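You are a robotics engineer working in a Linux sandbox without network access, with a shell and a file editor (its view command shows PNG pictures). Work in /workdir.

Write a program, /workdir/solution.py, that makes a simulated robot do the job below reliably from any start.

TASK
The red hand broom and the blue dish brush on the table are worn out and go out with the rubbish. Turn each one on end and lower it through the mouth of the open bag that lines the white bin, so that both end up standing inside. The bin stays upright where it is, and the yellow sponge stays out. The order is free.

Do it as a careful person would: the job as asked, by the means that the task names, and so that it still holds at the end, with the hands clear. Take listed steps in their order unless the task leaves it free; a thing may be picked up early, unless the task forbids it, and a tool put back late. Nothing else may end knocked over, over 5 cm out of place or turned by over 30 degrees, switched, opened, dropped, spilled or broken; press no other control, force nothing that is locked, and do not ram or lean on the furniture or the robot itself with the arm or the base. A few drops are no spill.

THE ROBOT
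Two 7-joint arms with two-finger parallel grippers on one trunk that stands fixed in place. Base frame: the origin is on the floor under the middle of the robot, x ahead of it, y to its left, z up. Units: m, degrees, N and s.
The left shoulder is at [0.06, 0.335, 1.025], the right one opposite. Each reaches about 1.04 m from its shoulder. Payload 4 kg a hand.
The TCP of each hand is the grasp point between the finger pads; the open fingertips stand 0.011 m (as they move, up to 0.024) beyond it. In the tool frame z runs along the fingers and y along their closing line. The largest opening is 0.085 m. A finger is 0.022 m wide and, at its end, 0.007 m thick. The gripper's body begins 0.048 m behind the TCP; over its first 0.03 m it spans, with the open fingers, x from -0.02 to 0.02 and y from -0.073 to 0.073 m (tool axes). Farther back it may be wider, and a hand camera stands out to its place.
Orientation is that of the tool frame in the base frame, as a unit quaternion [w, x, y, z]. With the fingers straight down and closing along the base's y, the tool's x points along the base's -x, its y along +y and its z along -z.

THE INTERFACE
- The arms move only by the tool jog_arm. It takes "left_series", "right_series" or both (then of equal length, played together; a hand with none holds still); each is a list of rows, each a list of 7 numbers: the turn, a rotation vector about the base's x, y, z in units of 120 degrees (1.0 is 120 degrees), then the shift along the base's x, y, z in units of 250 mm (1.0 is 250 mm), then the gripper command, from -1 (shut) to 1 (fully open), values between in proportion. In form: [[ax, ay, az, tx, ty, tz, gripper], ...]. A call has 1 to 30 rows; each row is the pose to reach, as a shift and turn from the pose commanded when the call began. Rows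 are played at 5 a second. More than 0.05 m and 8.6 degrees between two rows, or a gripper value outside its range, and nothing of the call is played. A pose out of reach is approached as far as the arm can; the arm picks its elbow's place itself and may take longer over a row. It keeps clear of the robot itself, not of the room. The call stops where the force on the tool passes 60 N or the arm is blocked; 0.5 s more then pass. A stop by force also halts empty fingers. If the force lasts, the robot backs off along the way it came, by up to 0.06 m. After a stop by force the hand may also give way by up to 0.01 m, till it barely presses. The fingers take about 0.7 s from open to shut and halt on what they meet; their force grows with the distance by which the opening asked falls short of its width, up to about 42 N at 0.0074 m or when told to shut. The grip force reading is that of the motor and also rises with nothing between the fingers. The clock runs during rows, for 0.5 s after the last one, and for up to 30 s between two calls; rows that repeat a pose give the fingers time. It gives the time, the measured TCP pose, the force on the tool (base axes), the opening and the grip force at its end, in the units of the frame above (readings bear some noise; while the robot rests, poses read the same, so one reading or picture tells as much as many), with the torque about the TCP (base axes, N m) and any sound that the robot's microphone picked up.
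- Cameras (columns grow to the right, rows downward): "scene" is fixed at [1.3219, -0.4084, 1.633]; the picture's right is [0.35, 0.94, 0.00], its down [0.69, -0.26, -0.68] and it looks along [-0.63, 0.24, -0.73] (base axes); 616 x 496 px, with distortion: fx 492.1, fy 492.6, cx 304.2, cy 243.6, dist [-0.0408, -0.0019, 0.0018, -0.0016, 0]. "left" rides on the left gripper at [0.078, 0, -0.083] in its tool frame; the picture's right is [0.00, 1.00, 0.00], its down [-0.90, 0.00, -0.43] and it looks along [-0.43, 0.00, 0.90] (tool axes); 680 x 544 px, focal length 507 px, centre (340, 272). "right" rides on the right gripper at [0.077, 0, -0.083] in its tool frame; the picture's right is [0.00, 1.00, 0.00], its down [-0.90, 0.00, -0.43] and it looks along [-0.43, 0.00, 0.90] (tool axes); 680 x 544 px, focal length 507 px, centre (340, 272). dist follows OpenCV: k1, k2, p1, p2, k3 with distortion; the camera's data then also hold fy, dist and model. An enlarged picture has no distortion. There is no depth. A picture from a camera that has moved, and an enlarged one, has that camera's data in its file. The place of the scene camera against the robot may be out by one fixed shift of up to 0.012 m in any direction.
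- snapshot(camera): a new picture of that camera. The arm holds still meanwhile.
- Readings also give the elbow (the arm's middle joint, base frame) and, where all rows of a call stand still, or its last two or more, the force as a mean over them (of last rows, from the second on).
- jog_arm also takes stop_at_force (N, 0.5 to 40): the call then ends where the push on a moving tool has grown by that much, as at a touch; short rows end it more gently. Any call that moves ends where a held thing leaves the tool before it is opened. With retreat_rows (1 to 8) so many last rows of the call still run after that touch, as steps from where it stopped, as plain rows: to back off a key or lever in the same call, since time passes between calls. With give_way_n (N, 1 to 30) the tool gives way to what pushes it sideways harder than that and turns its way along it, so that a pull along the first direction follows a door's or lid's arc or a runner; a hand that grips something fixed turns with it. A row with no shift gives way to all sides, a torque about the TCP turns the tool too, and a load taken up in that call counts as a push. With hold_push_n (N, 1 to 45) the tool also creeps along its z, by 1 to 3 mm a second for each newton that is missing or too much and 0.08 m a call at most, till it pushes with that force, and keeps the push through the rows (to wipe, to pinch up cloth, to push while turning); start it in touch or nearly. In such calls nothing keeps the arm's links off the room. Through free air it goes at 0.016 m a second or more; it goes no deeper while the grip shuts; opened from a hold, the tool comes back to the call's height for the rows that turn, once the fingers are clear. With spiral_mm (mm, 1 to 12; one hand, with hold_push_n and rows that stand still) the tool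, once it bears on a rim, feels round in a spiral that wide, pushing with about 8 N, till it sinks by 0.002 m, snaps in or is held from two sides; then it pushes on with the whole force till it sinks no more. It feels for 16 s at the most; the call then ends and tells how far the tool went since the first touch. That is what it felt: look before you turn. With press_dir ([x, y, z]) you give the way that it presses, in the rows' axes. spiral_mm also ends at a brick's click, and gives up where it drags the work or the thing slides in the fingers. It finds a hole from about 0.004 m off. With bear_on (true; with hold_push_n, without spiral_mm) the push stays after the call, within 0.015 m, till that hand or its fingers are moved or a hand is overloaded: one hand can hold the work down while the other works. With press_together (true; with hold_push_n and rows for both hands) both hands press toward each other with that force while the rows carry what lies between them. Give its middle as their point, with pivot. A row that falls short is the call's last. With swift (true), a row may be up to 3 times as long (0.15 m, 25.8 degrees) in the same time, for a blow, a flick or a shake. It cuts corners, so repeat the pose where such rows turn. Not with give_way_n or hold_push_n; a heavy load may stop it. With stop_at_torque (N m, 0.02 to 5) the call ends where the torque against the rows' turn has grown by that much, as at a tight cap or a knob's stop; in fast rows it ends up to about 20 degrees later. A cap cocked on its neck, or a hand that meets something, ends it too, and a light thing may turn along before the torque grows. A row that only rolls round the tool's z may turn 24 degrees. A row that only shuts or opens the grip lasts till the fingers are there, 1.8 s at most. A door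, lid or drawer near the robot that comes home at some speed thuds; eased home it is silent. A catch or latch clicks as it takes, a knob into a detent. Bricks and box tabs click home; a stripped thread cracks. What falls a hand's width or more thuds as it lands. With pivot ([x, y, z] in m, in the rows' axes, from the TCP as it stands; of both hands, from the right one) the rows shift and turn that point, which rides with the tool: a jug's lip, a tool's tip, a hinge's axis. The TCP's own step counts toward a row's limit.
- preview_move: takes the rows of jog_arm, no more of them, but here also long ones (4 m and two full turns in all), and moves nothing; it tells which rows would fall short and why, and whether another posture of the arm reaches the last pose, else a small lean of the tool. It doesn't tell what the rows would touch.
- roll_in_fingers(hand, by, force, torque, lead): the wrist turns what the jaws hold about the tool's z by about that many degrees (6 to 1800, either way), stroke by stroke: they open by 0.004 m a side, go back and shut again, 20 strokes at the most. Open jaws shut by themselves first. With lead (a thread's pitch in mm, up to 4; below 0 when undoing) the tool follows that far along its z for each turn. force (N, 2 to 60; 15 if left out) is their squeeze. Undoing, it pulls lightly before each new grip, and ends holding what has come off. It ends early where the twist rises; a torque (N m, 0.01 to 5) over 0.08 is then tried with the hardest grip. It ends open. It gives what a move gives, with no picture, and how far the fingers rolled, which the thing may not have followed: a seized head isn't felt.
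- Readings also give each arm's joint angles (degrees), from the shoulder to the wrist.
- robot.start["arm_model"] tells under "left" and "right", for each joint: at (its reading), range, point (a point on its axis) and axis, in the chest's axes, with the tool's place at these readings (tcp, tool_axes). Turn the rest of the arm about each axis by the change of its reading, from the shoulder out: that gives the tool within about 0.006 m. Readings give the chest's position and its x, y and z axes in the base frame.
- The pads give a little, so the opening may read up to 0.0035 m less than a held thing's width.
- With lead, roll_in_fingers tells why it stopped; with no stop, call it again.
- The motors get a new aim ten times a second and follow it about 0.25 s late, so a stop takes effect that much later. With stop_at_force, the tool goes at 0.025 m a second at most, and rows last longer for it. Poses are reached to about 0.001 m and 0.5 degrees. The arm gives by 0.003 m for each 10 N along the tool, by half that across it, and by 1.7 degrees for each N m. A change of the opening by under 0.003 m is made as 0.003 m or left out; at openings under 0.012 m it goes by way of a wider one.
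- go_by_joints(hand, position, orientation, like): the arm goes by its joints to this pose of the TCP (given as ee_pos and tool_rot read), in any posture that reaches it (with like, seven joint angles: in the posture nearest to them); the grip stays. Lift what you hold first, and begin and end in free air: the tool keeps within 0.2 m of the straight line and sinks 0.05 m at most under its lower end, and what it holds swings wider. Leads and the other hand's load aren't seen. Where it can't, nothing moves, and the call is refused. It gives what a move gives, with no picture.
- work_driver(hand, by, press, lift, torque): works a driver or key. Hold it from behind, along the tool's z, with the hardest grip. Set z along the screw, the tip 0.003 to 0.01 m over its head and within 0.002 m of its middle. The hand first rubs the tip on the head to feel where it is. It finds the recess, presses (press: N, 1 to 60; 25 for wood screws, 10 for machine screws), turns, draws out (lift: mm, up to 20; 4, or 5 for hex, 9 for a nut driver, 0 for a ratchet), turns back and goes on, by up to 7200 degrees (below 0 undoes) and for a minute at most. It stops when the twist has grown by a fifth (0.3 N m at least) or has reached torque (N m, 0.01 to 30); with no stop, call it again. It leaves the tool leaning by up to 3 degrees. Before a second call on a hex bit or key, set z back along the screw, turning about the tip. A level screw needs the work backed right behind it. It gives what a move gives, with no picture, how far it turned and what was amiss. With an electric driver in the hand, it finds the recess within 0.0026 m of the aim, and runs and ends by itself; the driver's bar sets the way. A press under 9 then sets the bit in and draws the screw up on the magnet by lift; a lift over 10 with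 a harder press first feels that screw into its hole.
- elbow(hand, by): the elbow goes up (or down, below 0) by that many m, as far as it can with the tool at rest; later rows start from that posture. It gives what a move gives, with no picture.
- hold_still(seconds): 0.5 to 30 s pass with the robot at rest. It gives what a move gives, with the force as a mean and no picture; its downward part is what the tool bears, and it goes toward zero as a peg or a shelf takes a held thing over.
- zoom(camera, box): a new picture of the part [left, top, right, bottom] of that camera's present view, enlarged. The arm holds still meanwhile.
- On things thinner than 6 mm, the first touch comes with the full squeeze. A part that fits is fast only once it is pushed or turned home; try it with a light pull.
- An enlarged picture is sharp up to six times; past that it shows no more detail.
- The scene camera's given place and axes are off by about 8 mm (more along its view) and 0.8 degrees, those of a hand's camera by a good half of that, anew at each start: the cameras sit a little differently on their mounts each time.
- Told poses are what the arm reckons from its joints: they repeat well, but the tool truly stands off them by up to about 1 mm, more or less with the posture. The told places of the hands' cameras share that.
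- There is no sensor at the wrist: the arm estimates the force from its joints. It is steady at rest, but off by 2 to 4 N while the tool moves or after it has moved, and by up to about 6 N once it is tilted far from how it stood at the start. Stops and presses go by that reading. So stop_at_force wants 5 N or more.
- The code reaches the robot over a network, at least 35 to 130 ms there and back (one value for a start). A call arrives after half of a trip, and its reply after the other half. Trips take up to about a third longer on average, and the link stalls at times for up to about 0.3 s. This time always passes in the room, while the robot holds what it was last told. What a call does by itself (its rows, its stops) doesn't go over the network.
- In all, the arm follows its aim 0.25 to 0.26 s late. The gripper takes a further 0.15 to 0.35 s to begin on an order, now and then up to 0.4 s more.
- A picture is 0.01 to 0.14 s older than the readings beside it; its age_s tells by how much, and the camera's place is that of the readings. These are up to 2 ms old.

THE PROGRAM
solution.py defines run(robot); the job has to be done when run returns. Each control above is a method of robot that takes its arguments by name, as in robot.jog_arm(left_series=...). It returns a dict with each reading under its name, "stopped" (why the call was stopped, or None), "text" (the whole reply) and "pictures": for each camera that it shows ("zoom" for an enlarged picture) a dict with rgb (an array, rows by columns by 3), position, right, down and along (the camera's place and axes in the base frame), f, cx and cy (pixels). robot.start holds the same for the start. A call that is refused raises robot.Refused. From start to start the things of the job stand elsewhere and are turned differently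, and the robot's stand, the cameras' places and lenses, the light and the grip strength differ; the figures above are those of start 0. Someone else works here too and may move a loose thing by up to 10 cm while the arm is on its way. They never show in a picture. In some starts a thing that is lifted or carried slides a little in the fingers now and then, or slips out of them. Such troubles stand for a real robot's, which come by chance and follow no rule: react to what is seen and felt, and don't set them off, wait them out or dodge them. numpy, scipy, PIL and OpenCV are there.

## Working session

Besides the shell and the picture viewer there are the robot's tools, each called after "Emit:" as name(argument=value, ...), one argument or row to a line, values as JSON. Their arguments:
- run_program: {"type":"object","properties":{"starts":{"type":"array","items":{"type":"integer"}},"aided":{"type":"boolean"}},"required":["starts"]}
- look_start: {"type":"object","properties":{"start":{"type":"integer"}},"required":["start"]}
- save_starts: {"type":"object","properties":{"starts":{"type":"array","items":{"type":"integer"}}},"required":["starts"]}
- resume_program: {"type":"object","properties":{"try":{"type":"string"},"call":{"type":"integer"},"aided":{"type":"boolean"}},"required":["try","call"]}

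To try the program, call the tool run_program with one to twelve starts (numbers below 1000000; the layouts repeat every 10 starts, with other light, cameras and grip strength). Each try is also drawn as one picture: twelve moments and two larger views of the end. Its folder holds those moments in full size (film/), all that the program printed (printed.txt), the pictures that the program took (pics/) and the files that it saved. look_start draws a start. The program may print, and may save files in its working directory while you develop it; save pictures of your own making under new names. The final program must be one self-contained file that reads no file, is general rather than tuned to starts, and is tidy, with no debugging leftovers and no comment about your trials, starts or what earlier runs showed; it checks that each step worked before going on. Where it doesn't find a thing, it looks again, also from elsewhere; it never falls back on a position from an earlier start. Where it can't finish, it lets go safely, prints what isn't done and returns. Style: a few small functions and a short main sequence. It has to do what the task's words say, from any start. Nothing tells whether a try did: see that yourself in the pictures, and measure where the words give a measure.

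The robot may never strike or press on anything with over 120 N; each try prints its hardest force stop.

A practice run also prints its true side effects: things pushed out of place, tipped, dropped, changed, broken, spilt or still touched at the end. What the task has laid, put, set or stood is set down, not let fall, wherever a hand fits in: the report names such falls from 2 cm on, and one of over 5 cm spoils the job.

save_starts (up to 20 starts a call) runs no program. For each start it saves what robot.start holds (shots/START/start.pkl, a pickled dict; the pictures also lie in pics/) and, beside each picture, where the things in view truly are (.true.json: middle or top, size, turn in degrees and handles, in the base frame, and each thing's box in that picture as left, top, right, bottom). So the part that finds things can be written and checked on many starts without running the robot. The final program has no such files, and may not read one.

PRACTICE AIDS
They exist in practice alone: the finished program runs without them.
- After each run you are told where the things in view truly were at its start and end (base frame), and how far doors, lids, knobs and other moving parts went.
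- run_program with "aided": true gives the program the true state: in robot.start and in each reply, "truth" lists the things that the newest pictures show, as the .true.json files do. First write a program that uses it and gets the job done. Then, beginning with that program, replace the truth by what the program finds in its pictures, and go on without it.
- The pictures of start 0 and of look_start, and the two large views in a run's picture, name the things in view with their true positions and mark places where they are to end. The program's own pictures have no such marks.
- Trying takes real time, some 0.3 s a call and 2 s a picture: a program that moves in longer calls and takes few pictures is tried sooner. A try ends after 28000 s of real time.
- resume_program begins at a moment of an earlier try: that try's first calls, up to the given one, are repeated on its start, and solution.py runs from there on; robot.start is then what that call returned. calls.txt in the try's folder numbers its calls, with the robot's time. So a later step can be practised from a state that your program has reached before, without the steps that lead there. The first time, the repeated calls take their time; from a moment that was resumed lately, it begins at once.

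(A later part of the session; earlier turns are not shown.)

```bash
cd /workdir; cat dev/p1_model.py
```

```text
"""Stand the red hand broom and the blue dish brush on end in the lined bin.

Each tool is taken at a slant by the end of its handle, so that the hand can follow it through
the mouth of the bag and set it down on the bottom. A tool that cannot be taken like that is
first laid down again, turned, on a free part of the table.
"""
from dataclasses import dataclass, field
from itertools import product

import cv2
import numpy as np
from scipy.optimize import least_squares, minimize
from scipy.spatial.transform import Rotation

# ---------------------------------------------------------------- shapes (m); balls are x, y, z, r

TABLE_Z, BOTTOM_Z, RIM_Z = 0.75, 0.754, 1.11
MOUTH = np.array([0.131, 0.096])                   # inner half sizes of the bin at its rim
NOOK = (0.11, 0.075)                               # where a handle rests in a corner of the bin
TAPER, CORNER, CUFF = 0.028, 0.035, 0.014
WORK_AREA = np.array([[0.63, -0.53], [1.0, 0.53]])  # the part of the table that things are laid on
SIDE_WALL_Y = -0.70
UP = np.array([0.0, 0.0, 1.0])
HANDS = ("left", "right")
CAMERAS = {"left": 0.002, "right": 0.002, "scene": 0.013}   # how far each may sit off its told place
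RNG = np.random.default_rng(0)


def chain(*knots, step):
    """Balls in a row through the given ones."""
    runs = [np.linspace(a, b, int(np.linalg.norm(np.subtract(a, b)[:3]) / step) + 1, endpoint=False)
            for a, b in zip(knots, knots[1:])]
    return np.vstack(runs + [knots[-1]])


def mirrored(balls):
    return np.vstack([balls, np.multiply(balls, [1, -1, 1, 1])])


def hand_balls(opening):
    y = opening / 2
    side = [(0.008, y + 0.004, 0.02, 0.0035), (-0.008, y + 0.004, 0.02, 0.0035), (0, y + 0.005, 0.003, 0.012),
            (0, y + 0.01, -0.016, 0.015), (0, y / 2 + 0.033, -0.037, 0.017), (0, y / 4 + 0.044, -0.057, 0.018),
            (0, 0.053, -0.078, 0.018), (0, 0.02, -0.075, 0.025), (0.065, 0.033, -0.154, 0.018)]
    camera = [(0.081, 0, -0.1, 0.02), (0.055, 0, -0.115, 0.01), (0.065, 0, -0.154, 0.018), (-0.04, 0, -0.103, 0.021)]
    wrist = chain((0, 0, -0.125, 0.04), (0, 0, -0.275, 0.04), (0, 0, -0.31, 0.055), step=0.026)
    return np.vstack([mirrored(side), camera, wrist])


@dataclass(eq=False)
class Tool:
    """A brush in its own frame: x runs from the handle to the head, the bristles point along -z."""
    name: str
    colour: str
    ribs: list             # rows of balls that, with their mirror images, make up the plastic
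    bristles: np.ndarray
    rests: list            # pitch and roll in which it can lie on the table
    handle_end: tuple      # where it is held to be put into the bin
    handle_neck: tuple     # where it is held to be laid down again
    pose: np.ndarray = None

    def __post_init__(self):
        self.plastic = mirrored(np.vstack([chain(*rib, step=0.007) for rib in self.ribs]))
        self.balls = np.vstack([mirrored(chain(*rib, step=0.03)) for rib in self.ribs] + [self.bristles])


def new_tools():
    circle = np.array([(np.cos(a), np.sin(a), 0, 0) for a in np.radians(range(0, 360, 45))])
    dish = Tool("dish brush", "blue",
                [[(-0.116, 0.001, -0.011, 0.008), (-0.1, 0.003, -0.009, 0.0085), (-0.05, 0.003, -0.004, 0.0085),
                  (0, 0.0025, 0.006, 0.0065), (0.05, 0.003, 0.014, 0.0055), (0.098, 0.003, 0.012, 0.007)],
                 list((0.099, 0, 0.011, 0.007) + 0.014 * circle[:5])],
                (0.1, 0, -0.01, 0.01) + 0.015 * circle,
                [(0, 0), (8, 180), (3, 85), (3, -85)], (-0.095, 0, -0.009), (0.015, 0, 0.008))
    broom = Tool("hand broom", "red",
                 [[(-0.136, 0, 0.029, 0.006), (-0.12, 0.002, 0.028, 0.009), (-0.002, 0.002, 0.021, 0.0095)],
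                  [(-0.014, 0.009, 0.015, 0.008), (0.1, 0.009, 0.015, 0.008), (0.133, 0.005, 0.015, 0.008)]],
                 np.vstack([chain((0, 0, z, 0.018), (0.124, 0, z, 0.018), step=0.03) for z in (-0.021, 0)]),
                 [(0, 0), (-3, 180), (0, 90), (0, -90)], (-0.104, 0, 0.027), (-0.045, 0, 0.023))
    return [dish, broom]


# ---------------------------------------------------------------- geometry; poses are 4 x 4 matrices

def pose(position=(0, 0, 0), turn=np.eye(3)):
    position = np.asarray(position, float)
    out = np.zeros(np.broadcast_shapes(position.shape[:-1], np.shape(turn)[:-2]) + (4, 4))
    out[..., :3, :3], out[..., :3, 3], out[..., 3, 3] = turn, position, 1
    return out


def about(axis, degrees):
    """Turns about a unit axis."""
    k, angle = np.cross(np.eye(3), axis), np.radians(degrees)[..., None, None]
    return np.eye(3) + np.sin(angle) * k + (1 - np.cos(angle)) * (k @ k)


def euler(axes, *degrees):
    """Turns about the named axes of the moving frame, one after the other."""
    turn = np.eye(3)
    for axis, angle in zip(axes, degrees):
        turn = turn @ about(np.eye(3)["XYZ".index(axis)], angle)
    return turn


def placed(frame, balls):
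    """Balls or points given in a frame (or in many), in the base frame."""
    balls = np.atleast_2d(balls)
    centres = balls[:, :3] @ np.swapaxes(frame[..., :3, :3], -1, -2) + frame[..., None, :3, 3]
    return np.concatenate([centres, np.broadcast_to(balls[:, 3:], centres.shape[:-1] + (balls.shape[1] - 3,))], -1)


def lowest(balls):
    return (balls[..., 2] - balls[..., 3]).min(-1)


def raised(frame, height):
    return pose(np.multiply.outer(height, UP)) @ frame


def apart(a, b):
    """Distance (m) and angle (degrees) between two poses."""
    turn = Rotation.from_matrix(a[:3, :3] @ b[:3, :3].T)
    return np.linalg.norm(a[:3, 3] - b[:3, 3]), np.degrees(turn.magnitude())


def excess(x):
    return np.maximum(x, 0)


def beyond_lining(points, bin_pose):
    """How far points lie outside the bin's inner wall, measured level; below 0 inside."""
    local = np.abs((points[..., :2] - bin_pose[:2, 3]) @ bin_pose[:2, :2])
    inset = TAPER * np.clip((RIM_Z - points[..., 2]) / (RIM_Z - BOTTOM_Z), 0, 1)
    u, v = (local[..., i] - MOUTH[i] + inset + CORNER for i in (0, 1))
    return np.hypot(excess(u), excess(v)) + np.minimum(np.maximum(u, v), 0) - CORNER


def gap_to_bin(balls, bin_pose, keep="outside"):
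    """The room that balls have, if they are to stay outside the bin, inside it, or just off its wall."""
    out, above = beyond_lining(balls, bin_pose), balls[..., 2] - RIM_Z
    level = {"outside": out - CUFF, "inside": -out, "wall": np.maximum(out - CUFF, -out)}[keep]
    return np.where(above > 0, np.hypot(excess(level), above), np.maximum(level, above)) - balls[..., 3]


def gap_between(balls, others):
    squares = (balls[..., :3] ** 2).sum(-1)[..., None] - 2 * balls[..., :3] @ others[:, :3].T + (others[:, :3] ** 2).sum(-1)
    return (np.sqrt(excess(squares)) - others[:, 3]).min(-1, initial=1.0) - balls[..., 3]


@dataclass
class Room:
    """What an arm has to keep clear of."""
    bin_pose: np.ndarray
    things: np.ndarray

    def gap(self, balls):
        wall = balls[..., 1] - balls[..., 3] - SIDE_WALL_Y
        return np.min([wall, gap_to_bin(balls, self.bin_pose), gap_between(balls, self.things)], (0, -1))


class Arm:
    """Kinematics of one arm, for many postures (degrees) at once."""

    def __init__(self, hand, start):
        model = {key: np.array(value) for key, value in start["arm_model"][hand].items()}
        chest = pose(start["chest position"], np.transpose(start["chest axes"]))
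        self.hand, self.side = hand, 1 if hand == "left" else -1
        self.zero, self.points = model["at"], placed(chest, model["point"])
        self.axes = [chest[:3, :3] @ axis / np.linalg.norm(axis) for axis in model["axis"]]
        self.tool = chest @ pose(model["tcp"], Rotation.from_matrix(model["tool_axes"].T).as_matrix())
        self.low, self.high = model["range"].T + [[15, 10, 15, 18, 15, 8, 12], [-15, -10, -15, -6, -15, -8, -12]]

    def reach(self, q):
        """The tool's pose and the elbow's place."""
        frame = np.eye(4)
        for i, (axis, point) in enumerate(zip(self.axes, self.points)):
            turn = about(axis, q[..., i] - self.zero[i])
            frame = frame @ pose(point - turn @ point, turn)
            if i == 3:
                elbow = placed(frame, point)[..., 0, :]
        return frame @ self.tool, elbow

    def body(self, q, opening):
        """The tool's pose, and the hand and forearm as balls."""
        tool, elbow = self.reach(q)
        balls = placed(tool, hand_balls(opening))
        share = np.linspace(0.2, 1, 5)[:, None]
        forearm = balls[..., -1:, :] * (1 - share) + np.insert(elbow, 3, 0.055, -1)[..., None, :] * share
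        return tool, np.concatenate([balls, forearm], -2)

    def overrun(self, q):
        return excess(q - self.high) + excess(self.low - q)

    def usual(self, swivel=0, roll=0):
        """A posture with the elbow up, to start a search from."""
        return np.array([-swivel, 25, self.side * 1.2 * swivel, 75, 0, 55, roll], float)
```

```bash
cd /workdir; cat dev/p2_plan.py
```

```text
# ---------------------------------------------------------------- planning

OPEN, RELEASE, HOLDING = 0.062, 0.044, 0.024      # finger openings
LONGEST_REACH = 0.715                             # from the shoulder to the wrist


class Trouble(Exception):
    """A step that did not work."""


def joined(*parts):
    """Residuals side by side; the first part gives the number of guesses."""
    return np.concatenate([part.reshape(parts[0].shape[:2] + (-1,)) for part in parts], -1)


def descend(residuals, q, rounds=40):
    """Damped least squares from many guesses at once; gives the results and their costs."""
    q = np.array(q, float)
    unit = np.eye(q.shape[1])
    nudges = np.vstack([0 * unit[0], 0.01 * unit])[:, None, :]
    r, damping = residuals(q + nudges), np.full(len(q), 1e-5)
    for _ in range(rounds):
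        slope = np.moveaxis(r[1:] - r[0], 0, 1) / 0.01
        normal = slope @ np.swapaxes(slope, 1, 2) + damping[:, None, None] * unit
        trial = q - np.linalg.solve(normal, slope @ r[0][..., None])[..., 0]
        r_trial = residuals(trial + nudges)
        better = (r_trial[0] ** 2).sum(-1) < (r[0] ** 2).sum(-1)
        q[better], r[:, better] = trial[better], r_trial[:, better]
        damping *= np.where(better, 0.4, 5)
    return q, (r[0] ** 2).sum(-1)


def posture_for(arm, target, seeds=None):
    """A posture with a high elbow that puts the tool at the target, or None."""
    if seeds is None:
        seeds = [arm.usual(swivel, roll) for swivel, roll in product((-35, 0, 35), (-140, 0, 140))]

    def residuals(q):
        tool, elbow = arm.reach(q)
        return joined((tool - target)[..., :3, :] * [0.2, 0.2, 0.2, 1], 0.01 * arm.overrun(q),
                      0.02 * (elbow[..., 2] - 1.45), 1e-5 * q)

    q, cost = descend(residuals, seeds)
    best = q[cost.argmin()]
    distance, angle = apart(arm.reach(best)[0], target)
    return best if distance < 0.003 and angle < 1.5 and arm.overrun(best).max() < 2 else None


def within_reach(arm, tools):
    wrist = tools[..., :3, 3] - 0.31 * tools[..., :3, 2]
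    return np.linalg.norm(wrist - arm.points[1], axis=-1) < LONGEST_REACH


def hover(grasp):
    """The pose above and behind a grasp from which the hand looks and comes down."""
    return pose(0.085 * UP - 0.035 * grasp[..., :3, 2]) @ grasp


def grasps(tool, spot, pitches, camera_sides, depth=0.0):
    """Hand poses on a spot of the handle, the best first. Pitch is the dip of the fingers' line to the head."""
    point = placed(tool.pose, spot)[0] - depth * UP
    heading = np.degrees(np.arctan2(tool.pose[1, 0], tool.pose[0, 0]))
    roll, pitch, side = np.transpose(list(product((0, 12, -12, 22, -22, 32, -32), pitches, camera_sides)))
    turn = euler("ZXYZ", heading, roll, 90 + pitch, side)
    poses = pose(point - 0.003 * turn[:, :, 2], turn)
    lift = excess(TABLE_Z + 0.0015 - lowest(placed(poses, hand_balls(OPEN))))
    return raised(poses, lift)[lift <= max(0.012, lift[0] + 0.002)]


def free_grasps(arm, poses, room):
    """Which of the grasps are in reach and leave the hand room, on the way down too."""
    both = np.stack([poses, hover(poses)])
    return (within_reach(arm, both) & (room.gap(placed(both, hand_balls(OPEN))) > 0.02)).all(0)


def approach(arm, grasp, room, seeds=None):
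    """The posture above a grasp from which the arm can come down to it, or None."""
    low = posture_for(arm, grasp, seeds)
    high = None if low is None else posture_for(arm, hover(grasp), [low])
    if high is not None and room.gap(arm.body(np.array([low, high]), OPEN)[1]).min() > 0.018:
        return high
    return None


def end_grasps(tool):
    """Grasps that point the tool away from the hand's camera, as the way into the bin needs it."""
    if placed(tool.pose, tool.handle_end)[0, 2] > TABLE_Z + 0.04:
        return grasps(tool, tool.handle_end, (54, 47), (0,), depth=0.0095)
    return grasps(tool, tool.handle_end, (48, 54), (0,))


def plan_end_grasp(arm, tool, room):
    """A grasp on the end of the handle with the posture above it, or None."""
    poses = end_grasps(tool)
    for grasp in poses[free_grasps(arm, poses, room)]:
        q = approach(arm, grasp, room)
        if q is not None:
            return grasp, q
    return None


def plan_turning(arms, taker, tool, room):
    """A way to lay the tool so that the arm `taker` can grasp its end: arm, grasp, posture, new grasp, posture."""
    low, high = WORK_AREA
    x, y, heading = np.transpose(list(product(np.arange(low[0], high[0], 0.03), np.arange(low[1], high[1], 0.03),
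                                              range(-60, 61, 15))))
    old_heading = np.degrees(np.arctan2(tool.pose[1, 0], tool.pose[0, 0]))
    moves = pose(np.column_stack([x, y, 0 * x]), euler("Z", heading - old_heading)) @ pose(-tool.pose[:3, 3] * [1, 1, 0])
    balls = placed(moves @ tool.pose, tool.balls)
    feet = balls[:, balls[0, :, 2] - balls[0, :, 3] < TABLE_Z + 0.012, :2]
    room_left = np.minimum(room.gap(balls), room.gap(placed(moves @ end_grasps(tool)[0], hand_balls(OPEN))))
    good = ((feet > low) & (feet < high)).all((1, 2)) & (room_left > 0.04)
    good &= free_grasps(taker, pose([0.02, 0, 0]) @ moves @ end_grasps(tool)[0], room)
    cost = np.hypot(x - tool.pose[0, 3], y - tool.pose[1, 3]) + 2 * excess(0.08 - room_left) + x
    cost += 0.001 * np.abs((heading - old_heading + 180) % 360 - 180) + 0.001 * np.abs(heading)
    moves = moves[good][np.argsort(cost[good])]
    necks = grasps(tool, tool.handle_neck, (90, 75, 105, 60, 120), (0, 180))
    for arm in sorted(arms, key=lambda a: a is not taker):
        for grasp in necks[free_grasps(arm, necks, room)]:
            q = approach(arm, grasp, room)
            targets = moves @ grasp
            for target in targets[free_grasps(arm, targets, room)][:4] if q is not None else ():
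                q_new = approach(arm, target, room)
                if q_new is not None and np.abs(q_new - q).max() < 230:
                    return arm, grasp, q, target, q_new
    return None


def plan_insertion(arm, tool, held, bin_pose, contents, near=None):
    """Postures from above the mouth down to the bottom of the bin, the gap left under the tool, and a cost.

    The tool ends leaning a little toward a corner near its foot, which keeps it on end when it is let go."""
    ends = [(tool.balls[:, 0].max(), 0, 0.01), (tool.balls[:, 0].min(), 0, 0.01)]
    middle = bin_pose[:3, 3] * [1, 1, 0] + BOTTOM_Z * UP
    u, v, facing = np.transpose(list(product((1, -1), (1, -1), (-80, -40, 0, 40, 80))))
    corner = placed(bin_pose, np.column_stack([u * NOOK[0], v * NOOK[1], 0 * u]))[:, :2]
    facing = euler("Z", facing)[:, :, 0]

    def stance(frame):
        foot, top = np.moveaxis(placed(frame @ held, ends), -2, 0)
        return foot, (top - foot) / (ends[0][0] - ends[1][0])

    def rough(q):
        frame = arm.reach(q)[0]
        foot, axis = stance(frame)
        return joined(foot - middle - 0.13 * UP, 0.1 * (axis - UP), 0.04 * (frame[..., :3, 2] - facing),
                      0.02 * arm.overrun(q), 1e-4 * q[..., [2, 4, 6]])

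    def fit(q, height, margin):
        frame, body = arm.body(q, RELEASE)
        load = placed(frame @ held, tool.balls)
        gaps = np.concatenate([gap_to_bin(body, bin_pose, "wall"), gap_to_bin(load, bin_pose, "inside") + 0.005], -1)
        crowding = excess(0.03 - gap_between(np.concatenate([body, load], -2), contents))
        return *stance(frame), joined(excess(margin - gaps), 12 * excess(0.009 - gaps), 4 * (lowest(load) - height),
                                      crowding, 0.02 * arm.overrun(q))

    def standing(q):
        foot, axis, common = fit(q, BOTTOM_Z, 0.022)
        fall = corner - foot[..., :2]
        lean = 0.2 * fall / np.linalg.norm(fall, axis=-1, keepdims=True)
        return joined(common, 0.25 * (axis[..., :2] - lean), 0.35 * fall, 1e-4 * q[..., [2, 4, 6]])

    seeds = descend(rough, [arm.usual()] * len(corner))[0]
    if near is not None:
        seeds[::5] = near
    q, cost = descend(standing, seeds, rounds=80)
    cost = np.sqrt(cost)
    best = (cost if near is None else cost + 2e-4 * np.abs(q - near).max(-1)).argmin()
    DEBUG.update(corner=corner[best], costs=cost.reshape(4, -1).min(1))
    path = [q[best]]
    bottom = lowest(placed(arm.reach(path[0])[0] @ held, tool.balls))
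    for height in np.linspace(bottom, RIM_Z + 0.04, 14)[1:]:
        def rising(q):
            foot, axis, common = fit(q, height, min(0.035, 0.022 + 0.15 * (height - bottom)))
            return joined(common, 8e-4 * (q - path[-1]), 0.03 * axis[..., :2], 0.1 * (foot - middle)[..., :2] * (height > 1))

        path.append(descend(rising, [path[-1]], rounds=20)[0][0])
    return np.array(path[::-1]), bottom - BOTTOM_Z, cost[best]


def plan_route(arm, q0, q1, room, load=None):
    """Postures from q0 to q1 that keep clear of the room; a load (balls, tool frame) stays over the table."""
    share = np.linspace(0, 1, 25)[:, None]
    bends = np.sin(np.pi * share * [1, 2, 3])
    line = q0 + share * (q1 - q0)

    def judge(path):
        frame, balls = arm.body(path, OPEN if load is None else HOLDING)
        overhang = 0
        if load is not None:
            carried = placed(frame, load)
            middle = carried[..., :2].mean(-2)
            overhang = (excess(WORK_AREA[0] + 0.04 - middle) + excess(middle - WORK_AREA[1] + 0.06)).sum(-1)
            balls = np.concatenate([balls, carried], -2)
        gap = np.minimum(room.gap(balls), lowest(balls) - TABLE_Z)
        length = (np.diff(path, axis=-2) ** 2).sum((-1, -2)) / 3000
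        return gap, length + (500 * excess(0.055 - gap) ** 2 + 8 * overhang ** 2 + 0.05 * arm.overrun(path).sum(-1)).sum(-1)

    for spread in (10, 25, 45):
        best, sigma = np.zeros((3, 7)), spread * np.array([[1.0], [0.5], [0.25]]) * np.ones(7)
        mean = best
        for _ in range(10):
            trials = np.concatenate([[best], mean + sigma * RNG.standard_normal((90, 3, 7))])
            elite = trials[np.argsort(judge(line + bends @ trials)[1])[:12]]
            best, mean, sigma = elite[0], elite.mean(0), 0.5 * (sigma + elite.std(0))
        path = line + bends @ best
        gap = judge(path)[0]
        if gap.min() > min(0.025, gap[0] - 0.004, gap[-1] - 0.004):
            return path
    raise Trouble(f"no free way for the {arm.hand} arm")


def lookout(arm, aside=0.0):
    """The posture in which the hand waits, high up, and its camera sees the table."""
    return posture_for(arm, pose([0.48, (0.36 + aside) * arm.side, 1.36], euler("ZYZ", (100 * aside - 12) * arm.side, 128, 180)))


def over_bin(arm, bin_pose):
    """A posture in which the hand's camera sees the bottom of the bin, or None."""
    dx, dy, _ = bin_pose[:3, 3] - arm.points[1]
    heading = pose(bin_pose[:3, 3], euler("Z", np.degrees(np.arctan2(dy, dx))))
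    return posture_for(arm, heading @ pose([-0.08, 0, RIM_Z + 0.1], euler("YZ", 136, 180)))
```

```bash
cd /workdir; cat dev/p3_vision.py
```

```text
# ---------------------------------------------------------------- seeing

CLEAR = 12      # the least contrast at which the bin counts as found


class View:
    """A picture as log tones, freed of distortion; `error` is how far its camera may sit off (m)."""

    def __init__(self, picture, error, shift=0.0):
        lens = np.array([[picture["f"], 0, picture["cx"]], [0, picture.get("fy", picture["f"]), picture["cy"]], [0, 0, 1]])
        rgb = cv2.undistort(np.ascontiguousarray(picture["rgb"]), lens, np.array(picture.get("dist", np.zeros(5)), float))
        self.tones = np.log(cv2.GaussianBlur(rgb.astype(np.float32), (0, 0), 0.9) + 3)
        self.matrix = lens @ np.array([picture["right"], picture["down"], picture["along"]])
        self.position, self.error = np.array(picture["position"]) + shift, error

    def doubt(self, point):
        """How far off a point may appear (m)."""
        return np.hypot(self.error, 0.008 * np.linalg.norm(point - self.position))

    def sample(self, image, points):
        """What the image holds where the points appear; nan outside it."""
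        u, v, depth = np.moveaxis((points[..., :3] - self.position) @ self.matrix.T, -1, 0)
        u, v = (np.rint(w / np.maximum(depth, 1e-3)).astype(int) for w in (u, v))
        seen = (depth > 0.01) & (u >= 0) & (v >= 0) & (u < image.shape[1]) & (v < image.shape[0])
        return np.where(seen, image[v * seen, u * seen], np.nan)

    def rays(self, pixels):
        rays = np.insert(np.asarray(pixels, float), 2, 1, -1) @ np.linalg.inv(self.matrix).T
        return rays / np.linalg.norm(rays, axis=-1, keepdims=True)

    def on_level(self, pixels, height):
        rays = self.rays(pixels)
        return self.position + rays * (height - self.position[2]) / np.minimum(rays[..., 2:], -1e-3)


def camera_shift(sights):
    """How far a hand's camera sits off its told place (tool frame), from views of its open fingertips."""
    y, tip = 0.0427, 0.0097
    edges = [(np.linspace((0.011, y + 0.002, tip), (0.011, y + 0.0055, tip), 5), (1, 0, 0.7)),
             (np.linspace((0.007, y, tip), (-0.007, y, tip), 6), (0, -1, 0)),
             (np.linspace((-0.011, y, tip - 0.005), (-0.011, y, -0.012), 6), (0, -1, 0)),
             (np.linspace((0.011, y + 0.007, tip - 0.002), (0.011, y + 0.007, tip - 0.006), 3), (0, 1, 0))]
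    sides = np.array([np.vstack([(edge + np.multiply(normal, step)) * [1, side, 1] for edge, normal in edges for side in (1, -1)])
                      for step in (1, -1)])
    edge, normal = sides.mean(0), (sides[0] - sides[1]) / 2
    shift = np.zeros(3)
    for step, count in ((0.0014, 15), (0.0005, 5)):
        shifts = shift + step * np.array(list(product(range(-count, count + 1), repeat=3)))
        scores = -(shifts ** 2).sum(-1) / 0.015 ** 2
        for (view, hand), channel in product(sights, (0, 2)):
            outside, inside = (view.sample(view.tones[..., channel], placed(hand, edge + side * 0.8 * step * normal) - (shifts @ hand[:3, :3].T)[:, None])
                               for side in (1, -1))
            scores = scores + np.nansum(np.minimum(np.abs(outside - inside), 0.3), -1)
        shift = shifts[scores.argmax()]
    return shift


def rim_line(offset):
    """Points round the bin's mouth, that far outside its inner edge, in the bin's frame."""
    half, radius = MOUTH - CORNER, CORNER + offset
    quarter = [(x, half[1] + radius) for x in np.linspace(0.01, half[0], 5)] + [half + 0.707 * radius] \
        + [(half[0] + radius, y) for y in np.linspace(0.01, half[1], 4)]
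    return np.insert(np.vstack([np.multiply(quarter, signs) for signs in product((1, -1), repeat=2)]), 2, RIM_Z, 1)


def place_of(frame):
    return frame[0, 3], frame[1, 3], np.degrees(np.arctan2(frame[1, 0], frame[0, 0]))


def cuff_contrast(views, places):
    """How well the bag's dark cuff shows if the bin stands at x, y, heading."""
    frames = pose(places * [1, 1, 0], euler("Z", places[:, 2]))
    inner, cuff, outer = (placed(frames, rim_line(CUFF * share)).astype(np.float32) for share in (-0.5, 0.5, 1.5))
    total = 0
    for view in views:
        inside, dark, outside = (view.sample(view.tones[..., 0], line) for line in (inner, cuff, outer))
        near_side = ((inner - cuff) * (cuff - view.position)).sum(-1) > 0
        steps = np.clip([outside - dark, (inside - dark) * near_side], 0, 0.35)
        total = total + np.nansum(steps, (0, -1)) * 0.0045 / view.doubt(cuff.mean((0, 1)))
    return total


def find_bin(views, middle=(0.83, 0), reach=(0.28, 0.5)):
    """The bin's pose and how clearly it shows."""
    places = np.array(list(product(*(np.arange(m - r, m + r, 0.012) for m, r in zip(middle, reach)), range(0, 180, 10))))
    scores = cuff_contrast(views, places)
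    place = places[scores.argmax()]
    for steps in ((0.004, 0.004, 2.5), (0.003, 0.003, 1.2)):
        places = place + np.array(list(product(range(-5, 6), repeat=3))) * steps
        scores = cuff_contrast(views, places)
        place = np.average(places, 0, (scores / max(scores.max(), 1e-9)) ** 12 + 1e-9)
    return pose(place * [1, 1, 0], euler("Z", place[2])), scores.max()


def patches(view, colour):
    """The mask of a colour, and the outlines of its largest patches."""
    r, g, b = np.moveaxis(view.tones, -1, 0)
    green = g - np.maximum(r, b)
    tint = {"blue": b - r - 2 * excess(green), "red": 0.75 * (r - g - 0.7 * excess(g - b)), "green": 1.5 * green}[colour]
    contrast = cv2.morphologyEx(cv2.blur(tint, (3, 3)), cv2.MORPH_TOPHAT, np.ones((101, 101)))
    core = cv2.erode(tint, np.ones((3, 3)))
    sure = (core > max(0.29, 0.6 * core.max())) | ((core > 0) & (contrast > 1.1))
    likely = (tint > max(0.16, 0.4 * core.max())) | ((tint > -0.4) & (contrast > 0.72))
    _, labels = cv2.connectedComponents(cv2.morphologyEx(np.uint8(likely), cv2.MORPH_CLOSE, np.ones((3, 3))))
    mask = np.uint8(np.isin(labels, labels[sure]) & (labels > 0))
    outlines = sorted(cv2.findContours(mask, cv2.RETR_EXTERNAL, cv2.CHAIN_APPROX_NONE)[0], key=len, reverse=True)
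    size = np.array(mask.shape[::-1])
    outlines = [line[((line > 2) & (line < size - 3)).all(-1)] for line in outlines[:5]]
    return mask, [line for line in outlines if len(line) > 24]


def behind_bristles(tool, frames, eye):
    """Which balls of the plastic the bristles hide from an eye."""
    sight = placed(np.linalg.inv(frames), eye) - tool.plastic[:, :3]
    ahead = tool.plastic[:, :3] + 0.018 * sight / np.linalg.norm(sight, axis=-1, keepdims=True)
    return gap_between(np.insert(ahead, 3, 0, -1), tool.bristles) < 0


def sightings(tool, views, wanted=lambda view, line: True):
    """The views that show the tool's colour, each with its mask and the wanted outlines."""
    found = [(view, *patches(view, tool.colour)) for view in views]
    found = [(view, mask, [line for line in lines if wanted(view, line)]) for view, mask, lines in found]
    return [sighting for sighting in found if sighting[2]]


def through_mouth(view, line, bin_pose):
    return view.position[2] > RIM_Z and np.median(beyond_lining(view.on_level(line, RIM_Z), bin_pose)) < 0.005


def fit_tool(tool, seen, guesses, centres, spread, handicap=0):
    """The pose in which the tool matches its outlines best, or None if too little of it shows there.

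    Each guess may shift and turn in the frame of its centre by about `spread` (m, degrees); so may the cameras."""
    seen = [(view, mask, np.vstack(lines)) for view, mask, lines in seen]
    if not seen:
        return None
    rays = np.array([view.rays(line[np.linspace(0, len(line) - 1, 70).astype(int)]) for view, _, line in seen])
    weights = np.array([[min(0.6, len(line) / 400)] for _, _, line in seen])
    eyes = np.array([view.position for view, _, _ in seen])
    play = [[view.doubt(guesses[0, :3, 3])] for view, _, _ in seen]
    relative = np.linalg.inv(centres) @ guesses

    def unpack(p):
        step = p[..., :6] * spread
        frames = centres @ pose(step[..., :3], euler("ZYX", step[..., 5], step[..., 4], step[..., 3])) @ relative
        return frames, p[..., 6:].reshape(p.shape[:-1] + (-1, 3)) * play

    def misfit(p, scale):
        frames, shifts = unpack(p)
        turn, balls = frames[..., :3, :3], tool.plastic
        along = rays @ turn[..., None, :, :]
        feet = ((eyes + shifts - frames[..., None, :3, 3]) @ turn)[..., None, :]
        feet = feet - (feet * along).sum(-1, keepdims=True) * along
        squares = (balls[:, :3] ** 2).sum(-1) - 2 * feet[0] @ balls[:, :3].T - (along[0] @ balls[:, :3].T) ** 2
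        nearest = balls[(np.sqrt(excess(squares + (feet[0] ** 2).sum(-1, keepdims=True))) - balls[:, 3]).argmin(-1)]
        gaps = np.linalg.norm(np.cross(nearest[..., :3] - feet, along), axis=-1) - nearest[..., 3]
        return joined(weights * gaps / np.hypot(gaps, scale) * np.where(gaps < 0, 0.7, 1), p)

    p = np.zeros((len(guesses), 6 + 3 * len(seen)))
    for scale in (0.025, 0.008, 0.003):
        p, cost = descend(lambda p: misfit(p, scale), p, rounds=9)
    frames, shifts = unpack(p)
    shown, agreed = [], []
    for (view, mask, _), shift in zip(seen, np.moveaxis(shifts, 1, 0)):
        shown.append(view.sample(mask, placed(frames, tool.plastic)[..., :3] - shift[:, None]))
        agreed.append(shown[-1] == 1 - behind_bristles(tool, frames, view.position))
    best = (cost + handicap - 15 * np.any(agreed, 0).mean(-1)).argmin()
    cover = (np.array(shown)[:, best] > 0).any(0).mean()
    DEBUG.update(cost=cost, score=cost + handicap - 15 * np.any(agreed, 0).mean(-1), cover=cover, best=best, frames=frames, p=p)
    return frames[best] if cover > 0.4 else None


def find_on_table(tool, views, bin_pose):
    """Where the tool lies on the table, or None."""
    seen, guesses = sightings(tool, views, lambda view, line: not through_mouth(view, line, bin_pose)), []
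    for (view, _, lines), (pitch, roll) in product(seen, tool.rests):
        rest = pose(turn=euler("YX", -pitch, roll))
        rest = raised(rest, TABLE_Z - lowest(placed(rest, tool.balls)))
        for line in lines[:2]:
            points = view.on_level(line, placed(rest, tool.plastic)[:, 2].mean())[:, :2]
            x, y = points.mean(0)
            dx, dy = np.linalg.svd(points - (x, y), full_matrices=False)[2][0]
            if 0.45 < x < 1.3 and abs(y) < 0.8:
                guesses += [pose([x, y, 0], euler("Z", np.degrees(np.arctan2(dy, dx)) + flip)) @ rest for flip in (0, 180)]
    if not guesses:
        return None
    guesses = np.array(guesses)
    return fit_tool(tool, seen, guesses, pose(guesses[:, :3, 3]), (0.1, 0.1, 0.001, 0.5, 0.5, 40), guesses[:, 2, 2] < 0.9)


def find_in_hand(tool, views, hand, held):
    """The tool's pose in the frame of the hand, where it may have slid or swung between the pads, or None."""
    guesses = hand @ pose(turn=euler("Y", np.array([0, -25, 25, -55, 55]))) @ held
    found = fit_tool(tool, sightings(tool, views), guesses, hand, (0.015, 0.001, 0.015, 4, 20, 4), np.array([0, 1, 1, 2, 2]))
    return None if found is None else np.linalg.inv(hand) @ found


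def find_in_bin(tool, views, bin_pose):
    """Where the tool stands or lies in the bin, or None."""
    heading, lean, roll = np.transpose(list(product(range(0, 360, 90), (105, 150, -75), range(0, 360, 120))))
    guesses = pose(bin_pose[:3, 3], bin_pose[:3, :3] @ euler("ZYX", heading, lean, roll))
    guesses = raised(guesses, BOTTOM_Z - lowest(placed(guesses, tool.balls)))
    balls = placed(guesses, tool.balls)
    feet = balls[np.arange(len(balls)), balls[..., 2].argmin(-1), :3]
    seen = sightings(tool, views, lambda view, line: through_mouth(view, line, bin_pose))
    found = fit_tool(tool, seen, guesses, pose(feet), (0.07, 0.07, 0.004, 25, 25, 90))
    return found if found is not None and beyond_lining(placed(found, tool.balls), bin_pose).max() < 0.025 else None


def find_sponge(views):
    """Balls round the sponge's green top, or None."""
    for view in sorted(views, key=lambda v: v.error):
        for line in patches(view, "green")[1][:1]:
            points = view.on_level(line[::len(line) // 10], TABLE_Z + 0.03)
            middle = points.mean(0)
            if 0.5 < middle[0] < 1.3 and abs(middle[1]) < 0.75 and 0.06 < np.ptp(points, axis=0).max() < 0.15:
                return np.insert(middle + 0.8 * (points - middle) - 0.014 * UP, 3, 0.018, 1)
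    return None
```

```bash
cd /workdir; cat dev/p4_rig.py dev/p5_job.py dev/dbg.py
```

```text
# ---------------------------------------------------------------- moving

class Rig:
    """The robot with its newest readings."""

    def __init__(self, robot):
        self.robot, self.state = robot, dict(robot.start)
        self.arms = [Arm(hand, robot.start) for hand in HANDS]
        self.command, self.shifts = dict.fromkeys(HANDS, 1.0), {}

    def call(self, control, **arguments):
        try:
            reply = getattr(self.robot, control)(**arguments)
        except self.robot.Refused as refusal:
            raise Trouble(f"{control} was refused: {refusal}") from refusal
        self.state.update(reply)
        return reply

    def picture(self, camera):
        return self.call("snapshot", camera=camera)["pictures"][camera]

    def calibrate(self, arm, start_pose):
        """Learns where the hand's camera sits, from the open fingers before two backgrounds."""
        pictures = self.robot.start["pictures"][arm.hand], self.picture(arm.hand)
        self.shifts[arm] = camera_shift([(View(picture, 0), hand) for picture, hand in zip(pictures, (start_pose, self.tool(arm)))])

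    def look(self):
        shifts = {arm.hand: self.tool(arm)[:3, :3] @ shift for arm, shift in self.shifts.items()}
        return [View(self.picture(camera), error, shifts.get(camera, 0.0)) for camera, error in CAMERAS.items()]

    def tool(self, arm):
        w, x, y, z = self.state[f"{arm.hand}_tool_rot"]
        return pose(self.state[f"{arm.hand}_ee_pos"], Rotation.from_quat([x, y, z, w]).as_matrix())

    def joints(self, arm):
        return np.array(self.state[f"{arm.hand}_joint angles"])

    def holding(self, arm):
        return self.command[arm.hand] < 0 and 0.005 < self.state[f"{arm.hand}_grip_width"] < 0.045 \
            and self.state[f"{arm.hand}_gripper_force"] > 5

    def fingers(self, arm, opening):
        self.command[arm.hand] = 2 * opening / 0.085 - 1
        self.call("jog_arm", **{f"{arm.hand}_series": [[0.0] * 6 + [self.command[arm.hand]]] * 3})

    def glide(self, arm, poses, pace=1.0, **options):
        """Moves through the poses in straight lines; gives the reason if the arm was stopped."""
        poses = list(poses)
        for _ in range(20):
            origin = here = self.tool(arm)
            rows = []
            while poses and len(rows) < 20:
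                distance, angle = apart(here, poses[0])
                steps = max(1, int(np.ceil(max(distance / 0.04, angle / 8) / pace)))
                turn = Rotation.from_matrix(poses[0][:3, :3] @ here[:3, :3].T).as_rotvec() / steps
                here = pose(here[:3, 3] + (poses[0] - here)[:3, 3] / steps, Rotation.from_rotvec(turn).as_matrix() @ here[:3, :3])
                turned = Rotation.from_matrix(here[:3, :3] @ origin[:3, :3].T).as_rotvec(degrees=True)
                rows.append(np.r_[turned / 120, (here - origin)[:3, 3] / 0.25, self.command[arm.hand]].tolist())
                poses = poses[1:] if steps == 1 else poses
            stopped = self.call("jog_arm", **{f"{arm.hand}_series": rows}, **options)["stopped"]
            if stopped:
                return stopped
            distance, angle = apart(self.tool(arm), here)
            if distance > 0.02 or angle > 8:
                return f"fell short by {distance:.3f} m and {angle:.0f} degrees"
            if not poses:
                break
        return None

    def take_posture(self, arm, q):
        """Swings the elbow to where it was planned, if the arm has chosen another place for it."""
        if np.abs(self.joints(arm) - q).max() > 15:
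            target = arm.reach(q)[0]
            x, y, z, w = Rotation.from_matrix(target[:3, :3]).as_quat().tolist()
            self.call("go_by_joints", hand=arm.hand, position=target[:3, 3].tolist(), orientation=[w, x, y, z], like=q.tolist())

    def move(self, arm, poses, pace=0.6, **options):
        """A glide that has to get there."""
        stopped = self.glide(arm, poses, pace, **options)
        if stopped:
            raise Trouble(f"the {arm.hand} arm stopped: {stopped}")

    def travel(self, arm, q, room, load=None):
        """Takes the arm through free air to a posture."""
        path = plan_route(arm, self.joints(arm), q, room, load)
        for part in (path[2:13:2], path[14::2]):
            self.move(arm, arm.reach(part)[0], 1.0 if load is None else 0.7)
            self.take_posture(arm, part[-1])
        if load is not None and not self.holding(arm):
            raise Trouble(f"the {arm.hand} hand lost its load")


# ---------------------------------------------------------------- the job

class Job:
    """The steps of the job, and what is known of the table."""

    def __init__(self, robot):
        self.rig, self.tools, self.binned = Rig(robot), new_tools(), []
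        self.bin_pose, self.sponge = pose([0.85, 0, 0]), np.zeros((0, 4))

    def balls_of(self, tools):
        return np.vstack([np.zeros((0, 4))] + [placed(tool.pose, tool.balls) for tool in tools if tool.pose is not None])

    def room(self, arm, but=None):
        """What is in the way of this arm, apart from one tool."""
        other = next(a for a in self.rig.arms if a is not arm)
        lying = self.balls_of(tool for tool in self.tools if tool is not but and tool not in self.binned)
        return Room(self.bin_pose, np.vstack([other.body(self.rig.joints(other), OPEN)[1][::2], self.sponge, lying]))

    def withdraw(self, arm, aside=0.0):
        q = lookout(arm, aside)
        if apart(self.rig.tool(arm), arm.reach(q)[0])[0] > 0.02:
            self.rig.travel(arm, q, self.room(arm))

    def prepare(self):
        """Lifts the hands over the height of the bin, turns their cameras to the table and calibrates them."""
        for arm in self.rig.arms:
            start_pose = self.rig.tool(arm)
            back = pose([-0.06, 0, 0.08]) @ start_pose
            self.rig.glide(arm, [back, raised(back, excess(RIM_Z + 0.08 - back[2, 3]))])
            self.withdraw(arm)
            self.rig.calibrate(arm, start_pose)

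    def see_table(self, views, tools):
        for tool in tools:
            tool.pose = find_on_table(tool, views, self.bin_pose)
        sponge = find_sponge(views)
        self.sponge = self.sponge if sponge is None else sponge

    def see_bin(self, views):
        """Follows the bin if it no longer stands where it stood."""
        bin_pose, clarity = find_bin(views, self.bin_pose[:2, 3], (0.12, 0.12))
        if clarity > max(CLEAR, 1.7 * cuff_contrast(views, np.array([place_of(self.bin_pose)]))[0]):
            self.bin_pose = bin_pose

    def survey(self, wanted):
        """Finds the bin and the things on the table, from other places too if the wanted tool does not show."""
        views = []
        for aside in (0.0, 0.13, -0.13):
            for arm in self.rig.arms:
                self.withdraw(arm, aside)
            views += self.rig.look()
            bin_pose, clarity = find_bin(views)
            if clarity > CLEAR:
                self.bin_pose = bin_pose
                self.see_table(views, [tool for tool in self.tools if tool not in self.binned])
                if wanted.pose is not None or self.see_inside(self.rig.arms[int(bin_pose[1, 3] < 0)], wanted):
                    return
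        raise Trouble(f"the {wanted.name if clarity > CLEAR else 'bin'} was not found")

    def pick_up(self, arm, tool, grasp, q):
        """Grasps and lifts the tool; gives its pose in the hand, or None if it lies elsewhere by now."""
        rig, planned = self.rig, tool.pose
        rig.fingers(arm, OPEN)
        rig.travel(arm, q, self.room(arm))
        views = rig.look()
        self.see_bin(views)
        self.see_table(views, [tool])
        if tool.pose is None:
            raise Trouble(f"the {tool.name} is out of sight")
        distance, angle = apart(tool.pose, planned)
        grasp = tool.pose @ np.linalg.inv(planned) @ grasp
        if distance > 0.03 or angle > 10 or self.room(arm, tool).gap(placed(grasp, hand_balls(OPEN))) < 0.008:
            return None
        try:
            rig.move(arm, [raised(grasp, 0.05)])
            rig.move(arm, [grasp], stop_at_force=9)
            rig.fingers(arm, 0)
            expected = np.linalg.inv(grasp) @ tool.pose
            held = self.see_load(arm, tool, expected)
            if apart(np.linalg.inv(held), np.linalg.inv(expected))[0] > 0.025:
                raise Trouble(f"the {tool.name} is not held where it should be")
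        except Trouble:
            rig.fingers(arm, OPEN)
            rig.glide(arm, [hover(grasp)], 0.6)
            raise
        rig.move(arm, [hover(grasp)], 0.4)
        return self.see_load(arm, tool, held)

    def see_load(self, arm, tool, held, views=None):
        """Checks the hold and measures it anew."""
        if not self.rig.holding(arm):
            raise Trouble(f"the {tool.name} is not in the hand")
        found = find_in_hand(tool, views or self.rig.look(), self.rig.tool(arm), held)
        return held if found is None else found

    def lay_down(self, arm, tool, held, target, q):
        """Carries the tool to the table, feels for it and lets go there."""
        rig = self.rig
        rig.travel(arm, q, self.room(arm, tool), placed(held, tool.balls))
        rig.move(arm, [raised(target, 0.025)], 0.4)
        rig.glide(arm, [raised(target, -0.002)], stop_at_force=6)
        rig.fingers(arm, OPEN)
        rig.move(arm, [hover(target)])
        self.see_table(rig.look(), [tool])

    def bring_over_mouth(self, arm, tool, held):
        """Turns the tool on end over the bin; gives the way down, planned for the hold and bin as seen from there."""
        rig, contents = self.rig, self.balls_of(self.binned)
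        path = plan_insertion(arm, tool, held, self.bin_pose, contents)[0]
        for _ in range(4):
            rig.travel(arm, path[0], self.room(arm, tool), placed(held, tool.balls))
            views = rig.look()
            held = self.see_load(arm, tool, held, views)
            self.see_bin(views)
            path, drop, cost = plan_insertion(arm, tool, held, self.bin_pose, contents, path[-1])
            distance, angle = apart(rig.tool(arm), arm.reach(path[0])[0])
            if distance < 0.03 and angle < 10:
                break
        if drop > 0.03 or cost > 0.3:
            raise Trouble(f"the hand cannot follow the {tool.name} into the bin")
        return arm.reach(path)[0], held

    def stand_in_bin(self, arm, tool, held):
        """Lowers the tool until it stands on the bottom, lets go and draws the hand out."""
        rig = self.rig
        way, held = self.bring_over_mouth(arm, tool, held)
        rig.move(arm, way[:1], 0.5)
        try:
            for part in (way[1:5], way[5:9], way[9:12]):
                rig.move(arm, part, stop_at_force=8)
            rig.glide(arm, [*way[12:], raised(way[-1], -0.02)], stop_at_force=6)
            if rig.tool(arm)[2, 3] > way[-1][2, 3] + 0.012:
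                held = self.see_load(arm, tool, held)
                if lowest(placed(rig.tool(arm) @ held, tool.balls)) > BOTTOM_Z + 0.015:
                    raise Trouble(f"the {tool.name} was held up over the bottom")
            tool.pose = rig.tool(arm) @ held
            rig.fingers(arm, RELEASE)
        finally:
            rig.move(arm, [p for p in way[::-1] if p[2, 3] > rig.tool(arm)[2, 3] + 0.01] or way[:1], 0.5)
        if not self.see_inside(arm, tool):
            raise Trouble(f"the {tool.name} does not show in the bin")

    def see_inside(self, arm, tool):
        """Looks into the bin from over its mouth, and tells whether the tool is there."""
        q = over_bin(arm, self.bin_pose)
        if q is not None:
            self.use(arm)
            self.rig.fingers(arm, 0.085)
            self.rig.travel(arm, q, self.room(arm, tool))
        views = self.rig.look()
        for other in self.binned:
            found = find_in_bin(other, views, self.bin_pose)
            other.pose = other.pose if found is None else found
        tool.pose = find_in_bin(tool, views, self.bin_pose)
        if tool.pose is not None:
            self.binned.append(tool)
        return tool in self.binned

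    def takers(self, tool):
        """The arms that can put the tool into the bin, the one on its side of the bin first."""
        held = np.linalg.inv(end_grasps(tool)[0]) @ tool.pose
        costs = {arm: plan_insertion(arm, tool, held, self.bin_pose, self.balls_of(self.binned))[2] for arm in self.rig.arms}
        able = [arm for arm, cost in costs.items() if cost < max(0.065, 1.3 * min(costs.values()))]
        return sorted(able, key=lambda arm: arm.side * (self.bin_pose[1, 3] - tool.pose[1, 3]))

    def use(self, arm):
        for other in self.rig.arms:
            if other is not arm:
                self.withdraw(other)

    def advance(self, tool):
        """One step with a tool that lies on the table: into the bin, or laid so that it can be."""
        takers = self.takers(tool)
        for arm in takers:
            plan = plan_end_grasp(arm, tool, self.room(arm, tool))
            if plan:
                self.use(arm)
                held = self.pick_up(arm, tool, *plan)
                if held is not None:
                    self.stand_in_bin(arm, tool, held)
                return
        for taker in takers:
            plan = plan_turning(self.rig.arms, taker, tool, self.room(taker, tool))
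            if plan:
                arm, grasp, q, target, q_new = plan
                self.use(arm)
                held = self.pick_up(arm, tool, grasp, q)
                if held is not None:
                    self.lay_down(arm, tool, held, target, q_new)
                return
        raise Trouble(f"no hand can take the {tool.name} where it lies")


def run(robot):
    job = Job(robot)
    job.prepare()
    for tool in job.tools:
        tool.pose = None
        for _ in range(10):
            try:
                job.survey(tool) if tool.pose is None else job.advance(tool)
            except Trouble as trouble:
                print(trouble)
                tool.pose = None
            if tool in job.binned:
                break
    for arm in job.rig.arms:
        job.withdraw(arm)


# ======== debug tail
import pickle, time, traceback
np.set_printoptions(precision=3, suppress=True, linewidth=200)
DEBUG = {}; TRUTH = {}; G = {'n': 0, 'rig': None, 'k': 0}
NAME = {'dish brush': 'dish brush', 'hand broom': 'hand brush'}
LOG = open('log.txt', 'w'); NOTES = []; _print = print
def log(*a):
    _print('[%3d %5.1f]' % (G['n'], G['rig'].state['time_s']), *a, file=LOG, flush=True)
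def print(*a): log('PRINT', *a); NOTES.append('%d:%s' % (G['n'], ' '.join(map(str, a))[:70]))
_call = Rig.call
def call(self, control, **kw):
    G['rig'] = self; rep = _call(self, control, **kw); G['n'] += 1
    for t in rep.get('truth', []):
        if 'centre' in t:
            old = TRUTH.get(t['name'])
            if old and t['name'] in ('rubbish bin', 'sponge') and np.abs(np.subtract(old['centre'], t['centre'])).max() > 0.0015: print('!! MOVED', t['name'], old['centre'], t['centre'], t['yaw'], t['tilt'])
            TRUTH[t['name']] = dict(t, at=G['n'])
    if rep.get('stopped'): log('stopped:', control, rep['stopped'][:150])
    if 'sound' in rep.get('text', '').lower(): log('SOUND', [l for l in rep['text'].split('\n') if 'sound' in l.lower()])
    return rep
Rig.call = call
_View = View.__init__
def vinit(self, *a): _View(self, *a); self.raw = a
View.__init__ = vinit
def d3(P): return '%s yaw %4.0f tilt %3.0f lean %2.0f' % (P[:3, 3], place_of(P)[2], np.degrees(np.arccos(np.clip(P[2, 2], -1, 1))), np.degrees(np.arccos(abs(P[2, 0]))))
def versus(tool, P):
    t = TRUTH.get(NAME[tool.name]); fresh = t and t['at'] > G['n'] - 3
    if P is None: return 'NONE cover %.2f' % DEBUG.get('cover', -1) + (' truth %s' % t['centre'] if fresh else '')
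    other = [c for c, F in zip(DEBUG['score'], DEBUG['frames']) if apart(F, P)[1] > 30] or [99]
    s = d3(P) + ' cost %.0f cov %.2f marg %.1f' % (DEBUG['cost'][DEBUG['best']], DEBUG['cover'], min(other) - DEBUG['score'].min())
    if fresh:
        e = (1000 * (P[:3, 3] - t['centre'])).round().astype(int)
        s += ' | err %s true yaw %.0f tilt %.0f%s' % (e, t['yaw'], t['tilt'], ' !!ERR' if np.abs(e).max() > 15 else '')
    return s
def keep(kind, tool, views, *args):
    G['k'] += 1; t = TRUTH.get(NAME[tool.name])
    if G.get('aided'): pickle.dump((kind, tool.name, [v.raw for v in views], args, t if t and t['at'] > G['n'] - 3 else None), open('fit_%02d_%s.pkl' % (G['k'], kind), 'wb'))
_t, _h, _b, _fb, _pi, _pt, _pe = find_on_table, find_in_hand, find_in_bin, find_bin, plan_insertion, plan_turning, plan_end_grasp
def find_on_table(tool, views, *a):
    P = _t(tool, views, *a); keep('table', tool, views, *a); log(G['k'], 'table', tool.name, versus(tool, P)); return P
def find_in_hand(tool, views, hand, held):
    H = _h(tool, views, hand, held); keep('hand', tool, views, hand, held); r = G['rig'].state
    al = lambda H: 'alpha %.0f tcp %s' % (np.degrees(np.arctan2(H[0, 0], H[2, 0])), (1000 * np.linalg.inv(H)[:3, 3]).round())
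    log(G['k'], 'hand', al(held), '->', 'None' if H is None else al(H), 'w', [(r[h + '_grip_width'], r[h + '_gripper_force']) for h in HANDS if G['rig'].command[h] < -0.9], versus(tool, None if H is None else hand @ H)); return H
def find_in_bin(tool, views, *a):
    P = _b(tool, views, *a); keep('bin', tool, views, *a); log(G['k'], 'inbin', tool.name, versus(tool, P)); return P
def find_bin(views, *a):
    B, c = _fb(views, *a); t = TRUTH.get('rubbish bin')
    log('bin', len(views), np.array(place_of(B)), 'clarity %.0f' % c, '' if not t else 'err %s %.1f' % ((1000 * (B[:2, 3] - t['centre'][:2])).round(), (place_of(B)[2] - t['yaw'] + 90) % 180 - 90)); return B, c
def plan_insertion(arm, tool, held, B, contents, *a):
    path, drop, cost = _pi(arm, tool, held, B, contents, *a); F, body = arm.body(path, RELEASE); load = placed(F @ held, tool.balls)
    log('insertion', arm.hand, 'drop %.3f cost %.3f gaps %.3f %.3f cont %.3f' % (drop, cost, gap_to_bin(body, B, 'wall').min(), gap_to_bin(load, B, 'wall').min(), gap_between(np.concatenate([body, load], -2), contents).min()), 'q', path[-1].round().astype(int), 'corner', DEBUG['corner'], 'foot', placed(F[-1] @ held, (0.13, 0, 0.01))[0, :2], 'z %.3f' % F[-1][2, 3]); return path, drop, cost
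def plan_turning(*a):
    r = _pt(*a); log('turning', r and (r[0].hand, r[1][:3, 3], r[3][:3, 3])); return r
_fingers = Rig.fingers
def fingers(self, arm, opening):
    def tr():
        if G['aided']: self.call('snapshot', camera='scene'); self.call('snapshot', camera=arm.hand); return {k[:4]: (t['centre'], t['yaw'], t['tilt'], t.get('handles')) for k, t in TRUTH.items() if 'brush' in k and t['at'] > G['n'] - 2 and t['centre'][2] > 0.792}
    if opening == RELEASE and G.get('verbose'): log('release at', self.tool(arm)[:3, 3], 'F', self.state[arm.hand + '_wrist_force'], tr())
    _fingers(self, arm, opening)
    if opening == RELEASE and G.get('verbose'): log('released', tr())
Rig.fingers = fingers
_run = run
def run(robot):
    G['aided'] = 'truth' in robot.start
    for t in robot.start.get('truth', []):
        if 'centre' in t: TRUTH[t['name']] = dict(t, at=0)
    G['verbose'] = True
    try: _run(robot)
    finally: _print(' | '.join(NOTES))
    log('END', {k: (t['centre'], t['tilt'], t.get('handles')) for k, t in TRUTH.items() if 'brush' in k}, 'cpu %.0f' % time.process_time())
```

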